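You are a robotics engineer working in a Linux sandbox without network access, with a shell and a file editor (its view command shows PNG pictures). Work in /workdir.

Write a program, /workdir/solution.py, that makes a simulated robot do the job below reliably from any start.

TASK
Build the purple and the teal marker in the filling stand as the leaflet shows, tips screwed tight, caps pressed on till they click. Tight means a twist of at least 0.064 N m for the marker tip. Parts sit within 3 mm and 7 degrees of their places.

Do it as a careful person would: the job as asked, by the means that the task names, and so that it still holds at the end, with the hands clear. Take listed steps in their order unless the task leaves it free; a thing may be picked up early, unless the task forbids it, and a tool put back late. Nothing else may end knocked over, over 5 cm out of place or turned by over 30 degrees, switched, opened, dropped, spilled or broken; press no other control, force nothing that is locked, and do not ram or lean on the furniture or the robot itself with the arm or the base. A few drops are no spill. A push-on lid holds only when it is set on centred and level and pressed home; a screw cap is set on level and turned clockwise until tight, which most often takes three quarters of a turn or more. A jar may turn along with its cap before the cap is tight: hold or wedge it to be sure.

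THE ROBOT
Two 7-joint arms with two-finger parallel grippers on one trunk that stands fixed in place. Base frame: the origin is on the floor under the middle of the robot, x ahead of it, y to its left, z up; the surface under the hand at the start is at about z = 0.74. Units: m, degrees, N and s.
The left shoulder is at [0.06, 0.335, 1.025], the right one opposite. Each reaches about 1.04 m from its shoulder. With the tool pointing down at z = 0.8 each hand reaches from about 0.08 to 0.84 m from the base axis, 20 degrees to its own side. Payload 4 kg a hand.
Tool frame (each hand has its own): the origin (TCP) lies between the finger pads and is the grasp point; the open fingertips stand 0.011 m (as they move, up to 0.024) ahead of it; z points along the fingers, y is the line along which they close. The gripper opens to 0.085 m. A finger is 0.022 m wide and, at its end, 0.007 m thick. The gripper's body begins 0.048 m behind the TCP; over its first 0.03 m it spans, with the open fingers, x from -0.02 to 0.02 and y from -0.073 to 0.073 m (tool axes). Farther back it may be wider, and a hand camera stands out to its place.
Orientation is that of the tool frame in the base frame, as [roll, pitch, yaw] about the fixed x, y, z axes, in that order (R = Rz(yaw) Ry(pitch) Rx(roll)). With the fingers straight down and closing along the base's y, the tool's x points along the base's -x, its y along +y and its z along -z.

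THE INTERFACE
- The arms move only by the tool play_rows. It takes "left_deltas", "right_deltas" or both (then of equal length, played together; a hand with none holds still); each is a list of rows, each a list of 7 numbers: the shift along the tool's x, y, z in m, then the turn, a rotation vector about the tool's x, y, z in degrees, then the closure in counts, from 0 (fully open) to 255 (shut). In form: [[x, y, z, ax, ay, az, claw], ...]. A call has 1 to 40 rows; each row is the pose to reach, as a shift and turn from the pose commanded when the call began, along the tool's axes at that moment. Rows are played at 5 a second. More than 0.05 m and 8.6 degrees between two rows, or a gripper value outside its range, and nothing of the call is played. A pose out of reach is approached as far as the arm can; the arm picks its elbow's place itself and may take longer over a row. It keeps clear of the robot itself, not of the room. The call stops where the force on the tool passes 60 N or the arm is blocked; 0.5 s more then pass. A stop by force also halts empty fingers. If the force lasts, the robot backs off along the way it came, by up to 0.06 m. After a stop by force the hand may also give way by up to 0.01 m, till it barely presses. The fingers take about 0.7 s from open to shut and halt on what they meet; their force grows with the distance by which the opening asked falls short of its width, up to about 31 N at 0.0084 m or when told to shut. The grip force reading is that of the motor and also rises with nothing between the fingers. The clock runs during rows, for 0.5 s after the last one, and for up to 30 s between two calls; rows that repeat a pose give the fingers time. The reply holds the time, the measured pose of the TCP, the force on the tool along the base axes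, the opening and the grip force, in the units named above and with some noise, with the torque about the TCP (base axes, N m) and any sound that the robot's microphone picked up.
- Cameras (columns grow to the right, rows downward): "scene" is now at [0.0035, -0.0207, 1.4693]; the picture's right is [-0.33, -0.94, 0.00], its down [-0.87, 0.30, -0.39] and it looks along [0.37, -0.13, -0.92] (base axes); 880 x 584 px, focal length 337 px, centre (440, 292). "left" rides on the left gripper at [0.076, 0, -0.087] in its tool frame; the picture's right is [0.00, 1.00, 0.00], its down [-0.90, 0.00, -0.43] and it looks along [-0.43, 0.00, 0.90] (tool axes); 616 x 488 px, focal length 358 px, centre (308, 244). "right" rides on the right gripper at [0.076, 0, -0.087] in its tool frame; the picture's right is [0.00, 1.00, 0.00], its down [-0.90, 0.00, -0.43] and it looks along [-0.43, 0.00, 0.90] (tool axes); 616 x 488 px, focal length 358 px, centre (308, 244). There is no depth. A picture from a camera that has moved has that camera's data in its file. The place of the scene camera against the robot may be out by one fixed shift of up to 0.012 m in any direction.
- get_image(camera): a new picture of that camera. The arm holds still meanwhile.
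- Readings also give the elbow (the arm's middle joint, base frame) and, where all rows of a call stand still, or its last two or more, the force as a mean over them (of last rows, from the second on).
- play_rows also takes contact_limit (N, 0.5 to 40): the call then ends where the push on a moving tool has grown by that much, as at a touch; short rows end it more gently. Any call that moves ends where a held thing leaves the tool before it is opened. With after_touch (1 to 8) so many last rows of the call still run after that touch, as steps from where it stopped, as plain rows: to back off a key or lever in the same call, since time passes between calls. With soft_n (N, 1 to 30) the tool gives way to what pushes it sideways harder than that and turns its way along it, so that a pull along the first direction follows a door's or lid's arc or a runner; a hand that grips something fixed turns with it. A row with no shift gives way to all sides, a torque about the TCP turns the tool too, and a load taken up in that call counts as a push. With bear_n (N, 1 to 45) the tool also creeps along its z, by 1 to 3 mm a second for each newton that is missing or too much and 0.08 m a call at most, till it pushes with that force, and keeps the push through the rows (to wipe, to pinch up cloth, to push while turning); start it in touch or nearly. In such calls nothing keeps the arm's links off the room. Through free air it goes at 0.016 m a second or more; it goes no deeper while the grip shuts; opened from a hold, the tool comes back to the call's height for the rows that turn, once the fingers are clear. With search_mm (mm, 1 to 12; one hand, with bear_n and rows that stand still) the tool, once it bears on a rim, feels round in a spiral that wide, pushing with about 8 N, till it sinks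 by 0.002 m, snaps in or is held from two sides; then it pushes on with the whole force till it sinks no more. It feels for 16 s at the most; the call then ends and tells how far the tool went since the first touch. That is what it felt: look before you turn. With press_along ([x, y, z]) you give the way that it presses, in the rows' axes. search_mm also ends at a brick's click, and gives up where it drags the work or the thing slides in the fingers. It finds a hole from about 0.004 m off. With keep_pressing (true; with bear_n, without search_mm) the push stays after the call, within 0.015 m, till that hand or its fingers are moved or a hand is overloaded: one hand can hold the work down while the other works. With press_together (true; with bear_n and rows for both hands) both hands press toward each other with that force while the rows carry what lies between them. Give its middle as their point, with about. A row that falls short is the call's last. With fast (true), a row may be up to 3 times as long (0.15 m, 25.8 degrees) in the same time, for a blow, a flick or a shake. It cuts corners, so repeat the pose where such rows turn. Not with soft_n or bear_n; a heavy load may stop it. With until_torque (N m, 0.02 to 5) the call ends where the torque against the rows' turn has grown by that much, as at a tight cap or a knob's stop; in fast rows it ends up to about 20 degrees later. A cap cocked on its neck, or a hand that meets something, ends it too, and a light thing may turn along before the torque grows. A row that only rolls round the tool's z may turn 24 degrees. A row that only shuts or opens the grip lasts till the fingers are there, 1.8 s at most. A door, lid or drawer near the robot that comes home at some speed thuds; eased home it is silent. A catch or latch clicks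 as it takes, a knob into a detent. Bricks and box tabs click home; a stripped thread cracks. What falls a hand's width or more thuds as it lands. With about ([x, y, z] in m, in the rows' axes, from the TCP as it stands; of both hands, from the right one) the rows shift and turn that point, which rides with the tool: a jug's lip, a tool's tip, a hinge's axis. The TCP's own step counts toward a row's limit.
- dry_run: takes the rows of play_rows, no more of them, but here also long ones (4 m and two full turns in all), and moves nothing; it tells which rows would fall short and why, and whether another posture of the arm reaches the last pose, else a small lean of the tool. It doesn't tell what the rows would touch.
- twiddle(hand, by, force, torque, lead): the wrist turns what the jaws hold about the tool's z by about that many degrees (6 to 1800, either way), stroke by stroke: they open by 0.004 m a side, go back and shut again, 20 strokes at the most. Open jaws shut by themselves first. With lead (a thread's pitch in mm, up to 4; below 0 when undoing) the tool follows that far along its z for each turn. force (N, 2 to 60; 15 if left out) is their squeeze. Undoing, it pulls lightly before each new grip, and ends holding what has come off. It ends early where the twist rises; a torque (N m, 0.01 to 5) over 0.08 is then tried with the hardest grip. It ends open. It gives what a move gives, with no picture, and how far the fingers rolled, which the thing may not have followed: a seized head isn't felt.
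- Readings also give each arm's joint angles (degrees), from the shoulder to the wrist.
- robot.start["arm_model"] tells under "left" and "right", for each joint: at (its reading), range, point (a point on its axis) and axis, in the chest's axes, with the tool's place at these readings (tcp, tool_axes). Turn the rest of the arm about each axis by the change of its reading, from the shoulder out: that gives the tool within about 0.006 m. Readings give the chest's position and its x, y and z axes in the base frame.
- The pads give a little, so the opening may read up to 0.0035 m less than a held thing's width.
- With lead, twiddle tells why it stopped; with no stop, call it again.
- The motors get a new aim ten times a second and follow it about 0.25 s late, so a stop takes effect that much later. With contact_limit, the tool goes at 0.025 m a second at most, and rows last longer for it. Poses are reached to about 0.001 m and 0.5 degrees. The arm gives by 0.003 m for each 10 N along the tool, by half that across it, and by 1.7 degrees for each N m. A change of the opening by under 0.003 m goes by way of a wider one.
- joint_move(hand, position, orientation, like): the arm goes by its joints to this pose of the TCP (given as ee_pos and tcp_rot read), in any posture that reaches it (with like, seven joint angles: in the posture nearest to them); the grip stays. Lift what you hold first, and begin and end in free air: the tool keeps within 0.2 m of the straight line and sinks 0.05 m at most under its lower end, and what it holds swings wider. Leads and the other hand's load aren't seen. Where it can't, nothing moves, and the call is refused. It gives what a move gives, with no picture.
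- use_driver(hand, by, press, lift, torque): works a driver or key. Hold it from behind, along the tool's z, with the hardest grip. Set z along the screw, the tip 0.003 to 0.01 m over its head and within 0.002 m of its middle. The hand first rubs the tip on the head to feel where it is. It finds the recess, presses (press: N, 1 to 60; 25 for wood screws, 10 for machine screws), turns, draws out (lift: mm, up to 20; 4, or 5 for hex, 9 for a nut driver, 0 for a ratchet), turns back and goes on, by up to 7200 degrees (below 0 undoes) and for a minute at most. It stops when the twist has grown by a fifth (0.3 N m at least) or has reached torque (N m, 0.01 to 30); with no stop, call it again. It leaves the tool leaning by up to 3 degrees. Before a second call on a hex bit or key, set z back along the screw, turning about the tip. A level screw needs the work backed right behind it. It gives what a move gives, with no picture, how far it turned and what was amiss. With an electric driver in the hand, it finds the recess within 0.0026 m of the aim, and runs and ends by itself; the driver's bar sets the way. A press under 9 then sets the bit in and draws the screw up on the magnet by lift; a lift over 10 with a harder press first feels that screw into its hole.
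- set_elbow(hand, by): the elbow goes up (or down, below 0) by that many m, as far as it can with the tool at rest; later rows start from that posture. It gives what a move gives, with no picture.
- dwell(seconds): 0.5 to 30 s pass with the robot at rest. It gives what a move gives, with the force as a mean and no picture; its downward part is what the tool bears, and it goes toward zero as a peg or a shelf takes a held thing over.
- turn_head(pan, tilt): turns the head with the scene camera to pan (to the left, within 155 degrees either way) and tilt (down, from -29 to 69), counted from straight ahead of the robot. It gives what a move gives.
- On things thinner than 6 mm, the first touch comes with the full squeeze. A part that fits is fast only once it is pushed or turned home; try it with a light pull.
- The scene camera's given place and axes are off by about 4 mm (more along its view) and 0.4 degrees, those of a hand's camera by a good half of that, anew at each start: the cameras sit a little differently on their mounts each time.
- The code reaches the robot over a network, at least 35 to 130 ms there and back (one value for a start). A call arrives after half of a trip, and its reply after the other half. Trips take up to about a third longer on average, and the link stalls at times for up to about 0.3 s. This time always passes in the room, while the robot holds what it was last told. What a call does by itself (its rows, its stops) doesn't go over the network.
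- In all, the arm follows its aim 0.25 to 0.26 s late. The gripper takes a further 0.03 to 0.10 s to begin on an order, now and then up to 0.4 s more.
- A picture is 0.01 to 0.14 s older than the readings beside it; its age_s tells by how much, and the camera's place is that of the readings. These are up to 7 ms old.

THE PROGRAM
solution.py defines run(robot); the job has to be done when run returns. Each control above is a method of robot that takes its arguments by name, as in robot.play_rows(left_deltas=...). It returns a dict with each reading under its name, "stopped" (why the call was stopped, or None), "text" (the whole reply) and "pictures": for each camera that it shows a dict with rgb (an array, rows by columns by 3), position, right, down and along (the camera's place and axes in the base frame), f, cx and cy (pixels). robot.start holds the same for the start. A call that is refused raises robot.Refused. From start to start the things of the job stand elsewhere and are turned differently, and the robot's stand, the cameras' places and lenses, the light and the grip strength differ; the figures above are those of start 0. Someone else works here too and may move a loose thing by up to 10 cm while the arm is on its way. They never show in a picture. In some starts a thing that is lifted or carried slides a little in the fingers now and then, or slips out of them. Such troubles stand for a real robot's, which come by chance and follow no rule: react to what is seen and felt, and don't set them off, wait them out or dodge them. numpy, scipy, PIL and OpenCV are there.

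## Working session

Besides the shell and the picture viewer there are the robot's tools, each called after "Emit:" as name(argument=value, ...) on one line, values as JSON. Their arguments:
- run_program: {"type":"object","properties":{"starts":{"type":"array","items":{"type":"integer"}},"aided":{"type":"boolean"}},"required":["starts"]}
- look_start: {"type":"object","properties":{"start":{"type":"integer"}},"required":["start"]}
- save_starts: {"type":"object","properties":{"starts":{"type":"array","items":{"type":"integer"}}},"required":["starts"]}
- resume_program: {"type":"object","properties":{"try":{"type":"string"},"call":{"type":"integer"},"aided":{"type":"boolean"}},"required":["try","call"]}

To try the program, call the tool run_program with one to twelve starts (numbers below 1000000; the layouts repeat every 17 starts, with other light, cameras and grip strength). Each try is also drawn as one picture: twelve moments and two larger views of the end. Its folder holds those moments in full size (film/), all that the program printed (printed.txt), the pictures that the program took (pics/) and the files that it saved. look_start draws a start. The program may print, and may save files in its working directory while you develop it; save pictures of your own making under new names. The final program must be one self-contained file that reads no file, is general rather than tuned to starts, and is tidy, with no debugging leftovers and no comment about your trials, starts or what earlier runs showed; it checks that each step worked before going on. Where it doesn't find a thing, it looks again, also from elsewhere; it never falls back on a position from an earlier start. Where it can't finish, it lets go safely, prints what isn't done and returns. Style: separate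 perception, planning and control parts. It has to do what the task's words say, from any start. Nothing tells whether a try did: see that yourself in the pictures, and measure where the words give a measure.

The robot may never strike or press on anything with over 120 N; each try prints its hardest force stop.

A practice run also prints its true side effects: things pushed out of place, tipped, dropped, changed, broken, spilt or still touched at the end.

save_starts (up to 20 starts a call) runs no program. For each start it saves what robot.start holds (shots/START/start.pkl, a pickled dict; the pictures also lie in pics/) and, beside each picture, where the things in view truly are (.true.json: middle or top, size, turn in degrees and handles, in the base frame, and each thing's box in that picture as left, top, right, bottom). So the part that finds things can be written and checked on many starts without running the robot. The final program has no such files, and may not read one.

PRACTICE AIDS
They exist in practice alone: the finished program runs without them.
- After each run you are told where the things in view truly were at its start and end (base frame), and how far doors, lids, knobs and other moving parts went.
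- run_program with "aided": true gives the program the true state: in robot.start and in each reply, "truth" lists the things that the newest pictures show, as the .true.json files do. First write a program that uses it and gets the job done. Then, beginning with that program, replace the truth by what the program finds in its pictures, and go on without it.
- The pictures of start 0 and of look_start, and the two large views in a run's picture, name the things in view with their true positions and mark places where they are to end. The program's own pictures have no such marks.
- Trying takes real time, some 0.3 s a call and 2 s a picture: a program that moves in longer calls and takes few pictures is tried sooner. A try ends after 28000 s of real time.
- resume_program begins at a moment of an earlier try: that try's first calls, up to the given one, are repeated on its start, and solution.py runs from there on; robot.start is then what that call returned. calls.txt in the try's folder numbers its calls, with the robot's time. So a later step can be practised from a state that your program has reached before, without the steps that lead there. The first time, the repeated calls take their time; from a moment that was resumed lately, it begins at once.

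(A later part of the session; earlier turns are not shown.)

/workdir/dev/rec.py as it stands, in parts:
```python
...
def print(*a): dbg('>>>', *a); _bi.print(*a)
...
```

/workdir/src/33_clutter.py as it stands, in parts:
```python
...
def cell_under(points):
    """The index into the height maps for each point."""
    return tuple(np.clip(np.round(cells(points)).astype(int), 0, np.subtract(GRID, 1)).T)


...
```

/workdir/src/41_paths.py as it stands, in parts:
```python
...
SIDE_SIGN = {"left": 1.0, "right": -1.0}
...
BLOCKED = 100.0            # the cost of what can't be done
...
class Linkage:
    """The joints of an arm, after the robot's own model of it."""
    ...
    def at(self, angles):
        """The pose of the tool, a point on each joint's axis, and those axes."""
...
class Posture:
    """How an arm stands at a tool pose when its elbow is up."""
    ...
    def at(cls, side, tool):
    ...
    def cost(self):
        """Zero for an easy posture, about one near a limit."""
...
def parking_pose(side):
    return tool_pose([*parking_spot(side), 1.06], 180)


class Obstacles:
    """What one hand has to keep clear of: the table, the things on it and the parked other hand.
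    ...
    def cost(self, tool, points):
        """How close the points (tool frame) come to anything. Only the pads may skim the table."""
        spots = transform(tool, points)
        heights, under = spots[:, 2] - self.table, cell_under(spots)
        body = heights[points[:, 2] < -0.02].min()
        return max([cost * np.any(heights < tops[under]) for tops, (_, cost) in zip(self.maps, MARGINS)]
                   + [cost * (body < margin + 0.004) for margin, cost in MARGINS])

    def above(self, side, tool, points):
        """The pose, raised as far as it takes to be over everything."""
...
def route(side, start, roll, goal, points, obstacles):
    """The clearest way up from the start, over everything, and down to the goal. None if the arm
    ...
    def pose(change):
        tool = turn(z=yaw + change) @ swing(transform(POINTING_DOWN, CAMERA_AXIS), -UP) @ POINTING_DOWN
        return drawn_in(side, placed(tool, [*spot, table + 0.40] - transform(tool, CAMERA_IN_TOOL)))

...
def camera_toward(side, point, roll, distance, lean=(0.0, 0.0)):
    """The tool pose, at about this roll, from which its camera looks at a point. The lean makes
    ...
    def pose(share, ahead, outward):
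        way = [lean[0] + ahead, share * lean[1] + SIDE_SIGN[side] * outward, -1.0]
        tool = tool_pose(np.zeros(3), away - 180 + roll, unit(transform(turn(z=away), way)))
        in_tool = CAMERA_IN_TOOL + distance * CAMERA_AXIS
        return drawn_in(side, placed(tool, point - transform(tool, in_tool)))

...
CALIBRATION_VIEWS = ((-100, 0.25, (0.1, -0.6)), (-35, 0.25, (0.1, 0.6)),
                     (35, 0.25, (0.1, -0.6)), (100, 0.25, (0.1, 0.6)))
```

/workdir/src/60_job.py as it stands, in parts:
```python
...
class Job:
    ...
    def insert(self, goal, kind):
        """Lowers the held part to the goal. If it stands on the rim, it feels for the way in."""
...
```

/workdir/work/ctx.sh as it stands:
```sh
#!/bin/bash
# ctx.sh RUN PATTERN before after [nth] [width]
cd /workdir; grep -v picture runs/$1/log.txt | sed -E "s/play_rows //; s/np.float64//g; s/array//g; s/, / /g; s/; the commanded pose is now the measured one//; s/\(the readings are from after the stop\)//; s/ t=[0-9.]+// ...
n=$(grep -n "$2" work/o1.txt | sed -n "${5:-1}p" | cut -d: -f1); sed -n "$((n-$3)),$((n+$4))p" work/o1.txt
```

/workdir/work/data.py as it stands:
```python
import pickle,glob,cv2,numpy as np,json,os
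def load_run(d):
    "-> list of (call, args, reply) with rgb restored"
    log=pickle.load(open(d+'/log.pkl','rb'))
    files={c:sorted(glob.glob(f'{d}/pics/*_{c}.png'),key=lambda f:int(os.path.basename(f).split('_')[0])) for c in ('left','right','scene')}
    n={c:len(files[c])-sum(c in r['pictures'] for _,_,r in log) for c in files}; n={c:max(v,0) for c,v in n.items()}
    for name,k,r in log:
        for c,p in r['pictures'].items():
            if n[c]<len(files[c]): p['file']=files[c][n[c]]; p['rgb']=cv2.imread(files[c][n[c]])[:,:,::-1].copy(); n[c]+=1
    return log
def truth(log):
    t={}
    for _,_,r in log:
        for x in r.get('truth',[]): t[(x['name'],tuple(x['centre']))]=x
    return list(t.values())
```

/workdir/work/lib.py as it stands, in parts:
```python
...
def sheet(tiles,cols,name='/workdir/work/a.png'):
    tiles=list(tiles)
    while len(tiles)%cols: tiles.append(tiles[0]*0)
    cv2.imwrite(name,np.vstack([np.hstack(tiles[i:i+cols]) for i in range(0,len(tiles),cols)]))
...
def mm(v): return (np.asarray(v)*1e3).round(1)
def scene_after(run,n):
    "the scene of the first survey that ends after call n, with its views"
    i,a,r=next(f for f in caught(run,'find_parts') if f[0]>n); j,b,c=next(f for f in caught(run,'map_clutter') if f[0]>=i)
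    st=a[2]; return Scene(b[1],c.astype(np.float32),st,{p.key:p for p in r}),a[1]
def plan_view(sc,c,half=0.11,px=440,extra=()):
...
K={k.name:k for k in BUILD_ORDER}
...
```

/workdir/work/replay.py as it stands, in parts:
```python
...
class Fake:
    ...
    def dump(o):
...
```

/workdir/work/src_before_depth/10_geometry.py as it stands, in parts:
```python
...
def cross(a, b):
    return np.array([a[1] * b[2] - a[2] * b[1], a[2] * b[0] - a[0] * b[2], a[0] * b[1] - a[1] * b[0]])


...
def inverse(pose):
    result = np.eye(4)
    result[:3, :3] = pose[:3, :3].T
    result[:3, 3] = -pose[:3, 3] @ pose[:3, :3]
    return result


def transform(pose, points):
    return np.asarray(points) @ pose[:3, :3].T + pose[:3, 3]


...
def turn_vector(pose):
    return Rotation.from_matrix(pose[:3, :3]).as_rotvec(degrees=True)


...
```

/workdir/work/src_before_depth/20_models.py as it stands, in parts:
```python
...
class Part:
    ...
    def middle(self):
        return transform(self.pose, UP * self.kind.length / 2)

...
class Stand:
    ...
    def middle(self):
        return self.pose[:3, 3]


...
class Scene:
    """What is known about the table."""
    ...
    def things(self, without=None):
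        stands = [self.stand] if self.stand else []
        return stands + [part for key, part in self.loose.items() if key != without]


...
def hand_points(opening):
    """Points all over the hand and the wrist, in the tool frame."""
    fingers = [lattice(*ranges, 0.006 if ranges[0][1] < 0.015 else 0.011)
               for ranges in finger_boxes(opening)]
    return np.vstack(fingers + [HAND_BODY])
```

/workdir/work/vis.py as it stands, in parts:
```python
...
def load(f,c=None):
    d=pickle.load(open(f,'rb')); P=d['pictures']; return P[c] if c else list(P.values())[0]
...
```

View /workdir/work/a.png

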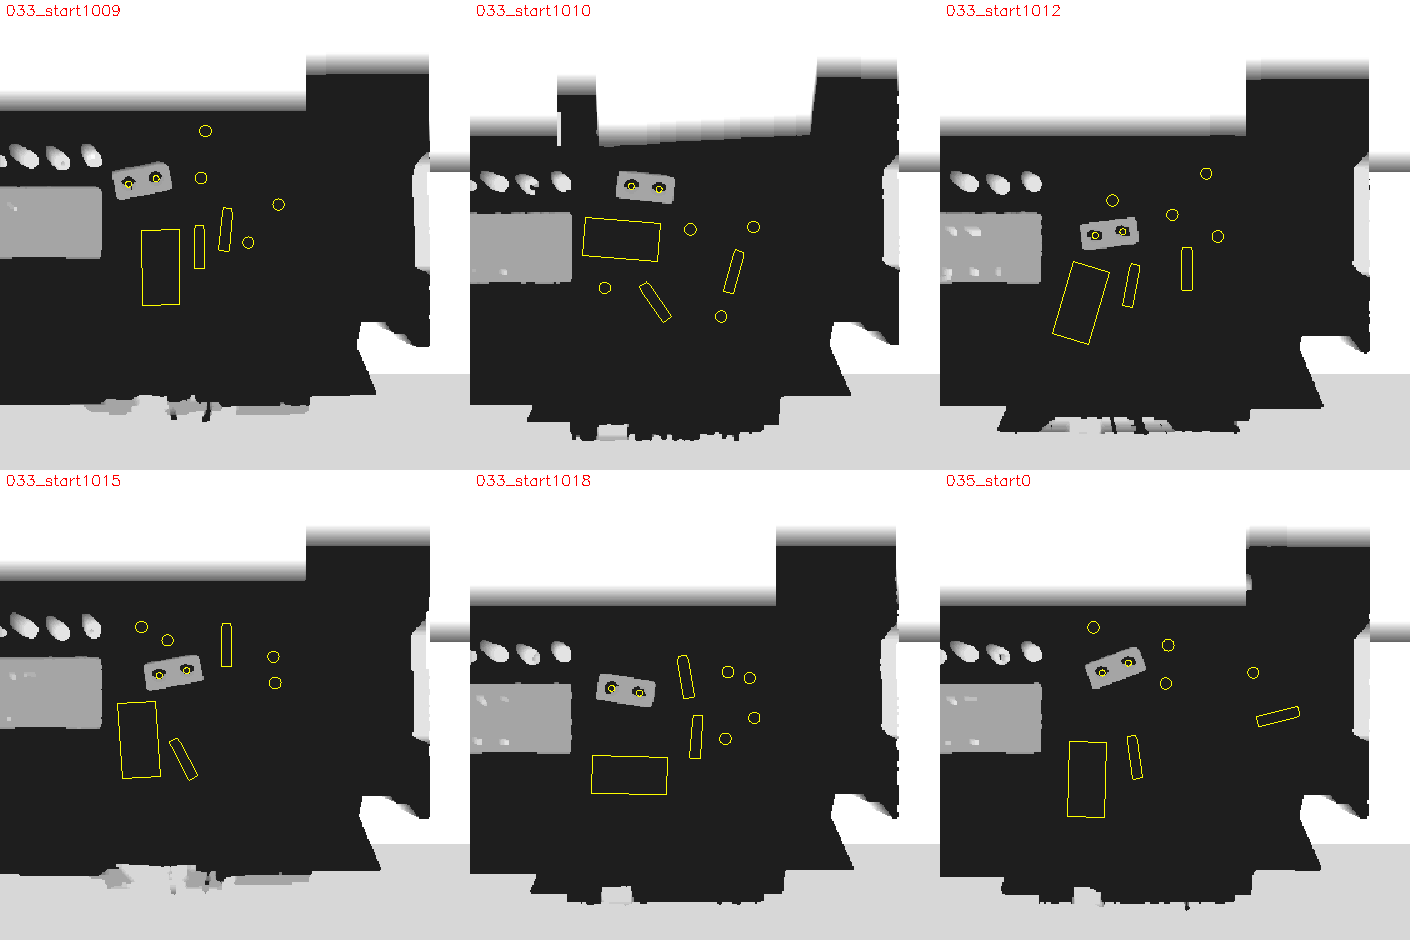

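```bash
cd /workdir && python - <<'EOF'
import pickle,numpy as np
log=pickle.load(open('runs/035_start0/log.pkl','rb'))
first=next(i for i,(n,k,r) in enumerate(log) if 'right_joint angles' in r and abs(r['right_joint angles'][2])>95)
for i in range(first-14,first+16):
    n,k,r=log[i]
    if 'right_joint angles' in r: print(i,n,k.get('by',''),len(k.get('right_deltas',[])),np.round(r['right_ee_pos'],2),np.round(r['right_tcp_rot']).astype(int),np.round(r['right_joint angles']).astype(int),np.round(r['right_elbow'],3),(r['stopped'] or '')[:40])
print(log[0][2]['arm_model']['right']['range'])
EOF
```

```text
245 play_rows  6 [ 0.59 -0.13  1.03] [-180  -26    0] [ 56  23  42  91 -10  47 -14] [ 0.162 -0.19   1.409] 
246 play_rows  5 [ 0.59 -0.24  1.03] [180 -26   0] [ 44  19  42  98 -14  43   2] [ 0.164 -0.242  1.422] 
248 play_rows  10 [ 0.44 -0.22  1.03] [180 -26   0] [ 66  -4  40 119  20  42 -38] [ 0.057 -0.354  1.445] 
250 play_rows  6 [ 0.41 -0.03  1.03] [180 -26   0] [ 80  12  31 104  18  51 -60] [ 0.079 -0.245  1.437] 
251 play_rows  5 [0.39 0.08 1.03] [-180  -25    0] [ 84  23  29  88  12  58 -64] [ 0.084 -0.164  1.41 ] 
253 play_rows  8 [ 0.4  -0.08  1.03] [-163  -14  -51] [ 83   7  41 108  13  52 -99] [ 0.073 -0.278  1.44 ] 
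254 play_rows  7 [ 0.42 -0.24  1.04] [-163    2  -98] [  76   -5   53  114   14   54 -127] [ 0.061 -0.362  1.445] 
255 play_rows  8 [ 0.43 -0.38  1.04] [-170   10 -139] [  63   -4   70  110    4   58 -136] [ 0.058 -0.357  1.445] 
257 play_rows  3 [ 0.39 -0.38  1.04] [-172    6 -132] [  62   -9   63  111   10   64 -136] [ 0.038 -0.39   1.443] 
258 set_elbow 0.012628692619419004 0 [ 0.39 -0.38  1.05] [-172    6 -133] [  62   -9   63  111   10   64 -136] [ 0.039 -0.39   1.442] 
259 play_rows  7 [ 0.4  -0.38  1.04] [179   0 -85] [106 -16 100 102  16  76 -94] [ 0.103 -0.432  1.429] 
260 set_elbow 0.024246577356381353 0 [ 0.4  -0.37  1.04] [179   0 -85] [113 -10 114 102   9  75 -85] [ 0.101 -0.389  1.441] 
261 play_rows  1 [ 0.41 -0.38  1.04] [178   0 -78] [116 -14 114 100  14  77 -84] [ 0.117 -0.412  1.434] 
262 set_elbow 0.0172246713272901 0 [ 0.41 -0.38  1.04] [178   0 -78] [121 -12 121 100  11  76 -80] [ 0.113 -0.391  1.438] 
263 play_rows  1 [ 0.42 -0.38  1.04] [177   1 -71] [122 -16 120  97  14  78 -76] [ 0.133 -0.415  1.432] 
264 set_elbow 0.016561885598660668 0 [ 0.42 -0.38  1.04] [177   1 -71] [124 -15 123  97  12  78 -74] [ 0.13  -0.407  1.433] 
265 play_rows  1 [ 0.44 -0.38  1.04] [176   3 -64] [129 -20 124  92  16  82 -71] [ 0.16  -0.428  1.422] 
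266 set_elbow 0.021065874491753116 0 [ 0.43 -0.38  1.05] [176   3 -64] [136 -17 135  92  12  81 -66] [ 0.158 -0.402  1.428] 
267 play_rows  1 [ 0.46 -0.38  1.04] [174   5 -57] [138 -23 134  86  15  85 -63] [ 0.191 -0.424  1.412] 
268 set_elbow 0.02241245570049543 0 [ 0.46 -0.38  1.04] [174   4 -57] [150 -20 153  86   9  84 -55] [ 0.187 -0.382  1.422] 
269 play_rows  4 [ 0.5  -0.39  1.04] [172   8 -50] [150 -31 145  72  16  93 -54] [ 0.254 -0.42   1.388] 
271 set_elbow 0.020293365851943516 0 [ 0.5  -0.39  1.04] [172   8 -50] [156 -29 155  72  11  92 -50] [ 0.25  -0.397  1.394] 
272 play_rows  4 [ 0.5  -0.38  1.02] [172   9 -30] [150 -33 139  76  21  90 -40] [ 0.267 -0.426  1.379] 
273 set_elbow 0.025517956215344688 0 [ 0.5  -0.38  1.02] [172   9 -30] [160 -30 158  76  13  88 -31] [ 0.261 -0.385  1.394] 
274 play_rows  4 [ 0.5  -0.36  0.98] [173  12  -2] [155 -35 140  81  26  85 -19] [ 0.283 -0.415  1.373] 
[[-175.0, 175.0], [-126.0, 126.0], [-175.0, 175.0], [2.0, 145.0], [-175.0, 175.0], [-117.0, 117.0], [-175.0, 175.0]]
```

```bash
cd /workdir && cat > work/t71.py <<'EOF'
import sys; sys.path.insert(0,'/workdir/work')
from lib import *
log=pickle.load(open('runs/035_start0/log.pkl','rb'))
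L=Linkage(log[0][2]['arm_model']['right'],log[0][2]['chest position'])
def ik(a,pose):
    for _ in range(60):
        tool,points,axes=L.at(a); J=np.hstack([np.cross(axes,tool[:3,3]-points),axes]).T
        e=np.r_[(pose-tool)[:3,3],np.radians(turn_vector(pose@inverse(tool)))]
        a=a+np.degrees(J.T@np.linalg.solve(J@J.T+1e-4*np.eye(6),e))*0.5
    return a
for i in (255,257,259,260,262,266,269,274):
    J=np.array(log[i][2]['right_joint angles']); T=L.at(J)[0]
    like=J.copy(); like[:3]=J[0]-J[2],J[1]*np.cos(np.radians(J[2])),0
    G=ik(like,T); P=hand_points(0.085)
    dev=np.array([transform(L.at(J+(G-J)*s)[0],P)-transform(T,P) for s in np.linspace(0,1,21)]).reshape(-1,3)
    el=np.array([L.at(J+(G-J)*s)[1][3] for s in np.linspace(0,1,21)])
    print(i,J.round(),'->',G.round(),'dev',mm(dev.min(0)),mm(dev.max(0)),'elbow y',el[:,1].min().round(3))
EOF
python work/t71.py; python - <<'EOF'
import glob,pickle,numpy as np
# how often the precursor occurs
n=0
for f in sorted(glob.glob('/workdir/runs/0[23][0-9]_*/log.pkl')):
    log=pickle.load(open(f,'rb'))
    for s in ('left','right'):
        J=np.array([r[s+'_joint angles'] for n,k,r in log if s+'_joint angles' in r])
        m=(np.abs(J[:,2])>70)
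        if m.any(): print(f.split('/')[-2],s,m.sum(),J[m][np.argmin(J[m][:,1])].round())
EOF
```

```text
255 [  63.   -4.   70.  110.    4.   58. -136.] -> [  -7.    0.    1.  109.   -1.   57. -131.] dev [-4.9 -1.9 -0. ] [0.8 4.  7.8] elbow y -0.356
257 [  62.   -9.   63.  111.   10.   64. -136.] -> [  -3.   -2.    5.  110.    0.   63. -125.] dev [-9.8 -1.5  0. ] [ 0.   5.7 11.7] elbow y -0.389
259 [106. -16. 100. 102.  16.  76. -94.] -> [ -3.   6.   6. 101.  -1.  74. -76.] dev [-52.9  -4.5   0. ] [ 0.  28.2 59.4] elbow y -0.434
260 [113. -10. 114. 102.   9.  75. -85.] -> [ -6.   6.   2. 101.  -1.  74. -76.] dev [-38.4  -3.1  -0. ] [ 0.9 22.9 47. ] elbow y -0.387
262 [121. -12. 121. 100.  11.  76. -80.] -> [ -6.   8.   2.  98.   0.  76. -70.] dev [-52.4  -3.8   0. ] [ 0.7 29.8 63.3] elbow y -0.393
266 [136. -17. 135.  92.  12.  81. -66.] -> [ -7.  14.   1.  91.  -0.  80. -56.] dev [-95.8 -12.6  -0. ] [  0.7  52.7 113.5] elbow y -0.405
269 [150. -31. 145.  72.  16.  93. -54.] -> [ -8.  28.  -1.  71.   1.  92. -43.] dev [-224.6  -50.2   -0. ] [  1.  120.  250.7] elbow y -0.443
274 [155. -35. 140.  81.  26.  85. -19.] -> [-1. 31. -3. 80.  8. 82. -5.] dev [-227.2  -68.9   -0. ] [  6.8 104.4 288.7] elbow y -0.451
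026_start1003 right 6 [-42.  17. -76.  90.  16.  86. 146.]
026_start1006 right 6 [-34.  35. -77.  83.  34.  89. 138.]
026_start1007 right 5 [-33.  34. -75.  84.  32.  86. 139.]
026_start1008 right 5 [-31.  21. -72.  86.  20.  87. 139.]
031_start4 left 1 [-33.  27. -82.  86.  26.  90. 132.]
032_start13 right 6 [-44.  39. -87.  93.  39.  86. 135.]
032_start15 right 6 [-36.  20. -74.  88.  19.  87. 141.]
033_start1016 right 5 [-42.  34. -84.  84.  34.  91. 141.]
033_start1017 left 1 [-40.  27. -87.  90.  27.  89. 132.]
033_start1018 right 6 [-39.  38. -82.  90.  38.  85. 135.]
035_start0 right 168 [175. -62.  88.  65.  54.  80.  26.]
035_start13 right 6 [-44.  39. -87.  93.  39.  86. 135.]
035_start15 right 6 [-36.  20. -74.  88.  19.  87. 141.]
```

```bash
cd /workdir && grep -c . runs/035_start13/log.txt; grep -l "no way there" runs/*/log.txt; grep -n "no way" runs/035_start13/log.txt | head -3; work/ctx.sh 035_start13 "no way" 14 1 1 200; sed -n '/^def calibrate/,/^def /p' src/3*.py
```

```text
391
runs/017_start13/log.txt
runs/035_start13/log.txt
122:>>> teal barrel: the left arm has no way there
148:>>> teal barrel: the left arm has no way there
174:>>> purple barrel: the left arm has no way there
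 #93 r 1 [0.2452 -0.256 1.052] [-179.7 -6.9 -0.3] F [-0.2 0.5 -0.2] J [62 -23 21 122 13 75 -45] E [-0.01 -0.47 1.41] 
 #94 set_elbow r 0 {hand: right by: 0.02052539317518009} [0.2454 -0.2556 1.0519] [-179.9 -6.9 -0.3] F [-0.4 0.3 -0.8] J [42 -20 10 121 7 73 -35] E [-0.04 -0.43 1.42] 
 #95 r 1 [0.2414 -0.2837 1.0566] [-179.9 -4.7 0.3] F [-0.5 -0.1 -0.1] J [41 -22 15 121 8 76 -28] E [-0.05 -0.44 1.41] 
 #96 set_elbow r 0 {hand: right by: 0.01581923624519809} [0.2416 -0.2834 1.0563] [179.9 -4.7 0.3] F [0.0 -0.5 0.1] J [38 -22 12 121 7 76 -27] E [-0.06 -0.43 1.41] 
 #97 r 1 [0.2445 -0.3068 1.0566] [-179.8 -2.0 -0.2] F [-0.6 0.1 -0.4] J [37 -21 18 120 7 78 -21] E [-0.05 -0.42 1.42] 
 #98 set_elbow r 0 {hand: right by: 0.016476108514234637} [0.2445 -0.3067 1.0566] [-180.0 -2.1 -0.2] F [-0.4 1.0 0.2] J [28 -20 13 120 5 78 -17] E [-0.06 -0.4 1.42] 
 #99 r 1 [0.2617 -0.3239 1.0578] [-179.9 -1.4 0.2] F [-0.1 0.8 0.2] J [28 -17 18 118 6 78 -11] E [-0.05 -0.39 1.43] 
 #100 set_elbow r 0 {hand: right by: 0.01477138411535094} [0.2617 -0.3239 1.0577] [-179.9 -1.3 0.2] F [0.1 -0.4 0.1] J [28 -17 18 118 6 78 -11] E [-0.05 -0.39 1.43] 
 #101 r 3 [0.2792 -0.3385 1.0602] [179.9 -0.1 -0.1] F [0.1 -0.3 0.1] J [27 -14 22 115 6 78 -7] E [-0.03 -0.38 1.44] 
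 #102 l 7 [0.3731 0.1799 1.0183] [174.3 -4.6 -41.7] F [-0.4 0.2 0.3] J [15 6 -5 106 -7 66 25] E [0.1 0.32 1.44] 
 #103 l 6 [0.4722 0.0136 0.9724] [177.9 -14.9 -83.5] F [-0.5 0.0 -0.4] J [19 28 -16 87 -7 58 54] E [0.25 0.27 1.4] 
 #104 l 6 [0.5614 -0.1434 0.932] [-167.0 -19.0 -127.7] F [-0.2 0.0 0.9] J [24 51 -26 57 2 61 86] E [0.36 0.2 1.29] 
 #105 set_elbow l 0 {hand: left by: 0.017498715793874846} [0.5607 -0.144 0.9318] [-166.9 -19.0 -127.7] F [-0.3 -0.1 0.1] J [26 50 -21 57 -3 61 89] E [0.35 0.19 1.3] 
 #106 l 5 [0.6102 -0.2238 0.9102] [-158.1 -14.7 -149.5] F [-0.6 0.2 1.2] J [32 66 -24 28 1 71 107] E [0.39 0.13 1.2] 
>>> teal barrel: the left arm has no way there
 #108 l 2 [0.61 -0.2239 0.9102] [-158.1 -14.7 -149.5] F [0.4 0.6 0.1] J [32 66 -24 28 1 71 107] E [0.39 0.13 1.2] 
def calibrate(camera, stand, views, others, known_height):
    """Finds how the camera sits on its mount from views of the stand's two patches."""
    def model(values):
        camera.mount = start @ nudge(np.eye(4), values[6:12], (0.003,) * 3 + (0.3,) * 3)
        camera.edge_bias = 0.3 + 0.1 * values[12]
        spread = (0.01, 0.01, 0.0 if known_height else 0.003, 0.0, 0.0, 5.0)
        return [stand.at(nudge(shift(*stand.middle()), values[:6], spread) @ stand.pose)]

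    start = camera.mount
    fit = fit_edges(model, 13, views, others, reaches=(12, 6, 3, 2))
    seen = fit.expected > 30
    camera.calibrated = bool(seen.sum() > 2 and np.all(fit.matched[seen] > fit.expected[seen] / 2))
    if not camera.calibrated:
        camera.mount = start
    return fit.thing


# ======================================================================================
# Perception: finding the things
# ======================================================================================

WORK_AREA = (0.15, 1.0, -0.55, 0.60)    # the ranges of x and y
FAR_PART = 0.70            # the leaflet stands beyond this x
STAND_LIMIT = 0.77         # and what looks like the stand beyond this x is its drawing there
BORE_CONTRAST = 0.17       # a cap's open end shows more than this between rim and middle


def within(area, point):
```

```bash
cd /workdir && cat > work/t72.py <<'EOF'
import sys; sys.path.insert(0,'/workdir/work')
from lib import *
RUNS=['031_start0','031_start1','031_start2','025_start3','031_start4','031_start5','031_start6','032_start7','025_start8','025_start9','025_start10','025_start11','025_start12','032_start13','032_start14','032_start15','032_start16']
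import os
if not os.path.exists('/workdir/work/scenes.pkl'):
    out=[]
    for run in RUNS:
        sc,V=scene_after(run,0); out.append((sc.table,sc.clutter,sc.stand.pose,[(p.kind.name,p.colour,p.pose) for p in sc.loose.values()]))
    pickle.dump(out,open('/workdir/work/scenes.pkl','wb'))
def scenes():
    for t,c,s,P in pickle.load(open('/workdir/work/scenes.pkl','rb')):
        yield Scene(t,c,Stand(s,()),{(K[k],col):Part(K[k],col,T) for k,col,T in P})
if __name__=='__main__':
  pts=hand_points(0.085)
  for n,sc in enumerate(scenes()):
    for side in SIDE_SIGN:
        obs=Obstacles(sc,sc.things(),side); pose=parking_pose(side); row=[]
        for place in CALIBRATION_VIEWS:
            g=obs.above(side,camera_toward(side,sc.stand.middle(),*place),pts); P=Posture.at(side,g)
            r=route(side,pose,Posture.at(side,pose).roll,g,pts,obs)
            row.append('%s c%.1f o%.0f'%('ok' if r else 'NONE',P.cost(),obs.cost(g,pts))+('' if r and P.cost()<BLOCKED else str({k:round(float(v),2) for k,v in vars(P).items()})))
            if r: pose=g
        print(n,side,mm(sc.stand.middle())[:2],*row,sep=' | ')
EOF
python work/t72.py
```

```text
0 | left | [427.9  77.1] | ok c0.9 o0 | ok c0.3 o0 | ok c0.0 o0 | ok c1.0 o0
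0 | right | [427.9  77.1] | ok c1.5 o100 | ok c0.0 o0 | ok c0.7 o100 | ok c0.7 o0
1 | left | [455.7 106.3] | ok c0.9 o0 | ok c0.0 o0 | ok c0.0 o1 | ok c0.9 o0
1 | right | [455.7 106.3] | ok c0.4 o0 | ok c0.0 o0 | ok c0.1 o1 | ok c0.7 o0
2 | left | [504.   39.9] | ok c0.8 o0 | ok c0.4 o0 | ok c0.0 o0 | ok c0.8 o0
2 | right | [504.   39.9] | ok c1.1 o2 | ok c0.0 o0 | ok c0.6 o1 | ok c0.7 o0
3 | left | [516.3  60.4] | ok c0.8 o0 | ok c0.0 o0 | ok c0.0 o0 | ok c0.8 o0
3 | right | [516.3  60.4] | ok c1.3 o100 | ok c0.0 o0 | ok c0.9 o100 | ok c0.6 o0
4 | left | [510.1  56.8] | ok c0.8 o0 | ok c0.1 o0 | ok c0.0 o0 | ok c0.8 o0
4 | right | [510.1  56.8] | ok c1.3 o100 | ok c0.0 o0 | ok c0.8 o100 | ok c0.6 o0
5 | left | [529.9  50.6] | ok c0.7 o0 | ok c0.0 o0 | ok c0.0 o0 | ok c0.7 o0
5 | right | [529.9  50.6] | ok c1.1 o2 | ok c0.0 o0 | ok c0.8 o6 | ok c0.6 o0
6 | left | [511.   49.6] | ok c0.8 o0 | ok c0.2 o0 | ok c0.0 o0 | ok c0.8 o0
6 | right | [511.   49.6] | ok c1.2 o100 | ok c0.0 o0 | ok c0.7 o2 | ok c0.7 o0
7 | left | [566.9  68.3] | ok c0.7 o0 | ok c0.0 o0 | ok c0.0 o0 | ok c0.7 o0
7 | right | [566.9  68.3] | ok c1.4 o1 | ok c0.5 o0 | ok c0.0 o0 | ok c0.5 o0
8 | left | [469.4  19. ] | ok c0.8 o0 | ok c0.8 o100 | ok c0.0 o0 | ok c0.9 o0
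8 | right | [469.4  19. ] | ok c1.1 o0 | ok c0.0 o0 | ok c0.7 o0 | ok c0.8 o0
9 | left | [439.6  88.9] | ok c0.9 o0 | ok c0.2 o0 | ok c0.0 o0 | ok c0.9 o0
9 | right | [439.6  88.9] | ok c0.4 o0 | ok c0.0 o0 | ok c0.8 o100 | ok c0.7 o0
10 | left | [492.4  49.8] | ok c0.8 o0 | ok c0.3 o0 | ok c0.0 o0 | ok c0.8 o0
10 | right | [492.4  49.8] | ok c1.3 o100 | ok c0.0 o0 | ok c0.6 o6 | ok c0.7 o0
11 | left | [500.5  57.9] | ok c0.8 o0 | ok c0.1 o0 | ok c0.0 o0 | ok c0.8 o0
11 | right | [500.5  57.9] | ok c1.3 o100 | ok c0.0 o0 | ok c0.8 o100 | ok c0.7 o0
12 | left | [505.8  92.9] | ok c0.8 o0 | ok c0.0 o0 | ok c0.0 o1 | ok c0.8 o0
12 | right | [505.8  92.9] | ok c1.4 o0 | ok c0.0 o0 | ok c0.5 o0 | ok c0.6 o0
13 | left | [ 633.3 -270.7] | ok c1.2 o0 | NONE c100.0 o100{'stretch': 0.72, 'twist': 31.43, 'bend': 98.64, 'roll': -22.36, 'room': 0.11, 'flare': -0.32, 'lead': 0.67} | ok c100.0 o0{'stretch': 0.72, 'twist': -31.04, 'bend': 90.89, 'roll': 17.65, 'room': 0.42, 'flare': -0.2, 'lead': 0.71} | ok c1.2 o0
13 | right | [ 633.3 -270.7] | ok c0.7 o0 | ok c0.0 o0 | ok c0.0 o0 | ok c1.1 o0
14 | left | [487.2  47.8] | ok c0.8 o0 | ok c0.3 o0 | ok c0.0 o0 | ok c0.8 o0
14 | right | [487.2  47.8] | ok c1.2 o6 | ok c0.0 o0 | ok c0.6 o6 | ok c0.7 o0
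15 | left | [435.5  52. ] | ok c0.9 o0 | ok c0.4 o0 | ok c0.0 o0 | ok c1.0 o0
15 | right | [435.5  52. ] | ok c1.2 o1 | ok c0.0 o0 | ok c0.3 o0 | ok c0.8 o0
16 | left | [526.7  60.1] | ok c0.8 o0 | ok c0.0 o0 | ok c0.0 o0 | ok c0.8 o0
16 | right | [526.7  60.1] | ok c1.2 o100 | ok c0.0 o0 | ok c0.9 o100 | ok c0.6 o0
```

```bash
cd /workdir && cat > work/t73.py <<'EOF'
import sys; sys.path.insert(0,'/workdir/work')
from t72 import *
pts=hand_points(0.085); S=list(scenes()); tiles=[]
for n,side,k in ((0,'right',0),(0,'right',2),(3,'right',0),(8,'left',1),(13,'left',1),(13,'left',2)):
    sc=S[n]; obs=Obstacles(sc,sc.things(),side); g0=camera_toward(side,sc.stand.middle(),*CALIBRATION_VIEWS[k]); g=obs.above(side,g0,pts)
    P=transform(g,pts); bad=P[P[:,2]-sc.table<obs.maps[0][cell_under(P)]]
    print(n,side,k,mm(g0[:3,3]),mm(g[:3,3]),mm(bad.mean(0)) if len(bad) else '',len(bad))
    s2=Scene(sc.table,obs.maps[0],sc.stand,sc.loose)
    tiles.append(plan_view(s2,np.array([0.5,0.0]),half=0.52,px=460,extra=[(P,(0,0,255))]))
sheet(tiles,3)
EOF
python work/t73.py; sed -n '/^def hand_points/,/^def /p' src/20_models.py
```

```text
0 right 0 [383.   93.  911.8] [ 383.    93.  1031.8] [ 248.1  233.7 1338.1] 1
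0 right 2 [393.6 125.  907.2] [ 393.6  125.  1027.2] [ 317.   236.2 1165.7] 4
3 right 0 [473.8  81.9 911.4] [ 473.8   81.9 1031.4] [ 318.7  240.9 1318.3] 2
8 left 1 [427.6 -58.9 888.9] [ 427.6  -58.9 1009. ] [ 298.3 -229.3 1302.2] 2
13 left 1 [ 512.4 -207.3  888.8] [ 496.6 -176.  1008.8] [ 342.6 -287.1 1264.4] 46
13 left 2 [ 576.6 -146.5  888.8] [ 576.6 -146.5  888.8]  0
def hand_points(opening):
    """Points all over the hand and the wrist, in the tool frame."""
    fingers = [lattice(*ranges, 0.006 if ranges[0][1] < 0.015 else 0.011)
               for ranges in finger_boxes(opening)]
    return np.vstack(fingers + [HAND_BODY])
```

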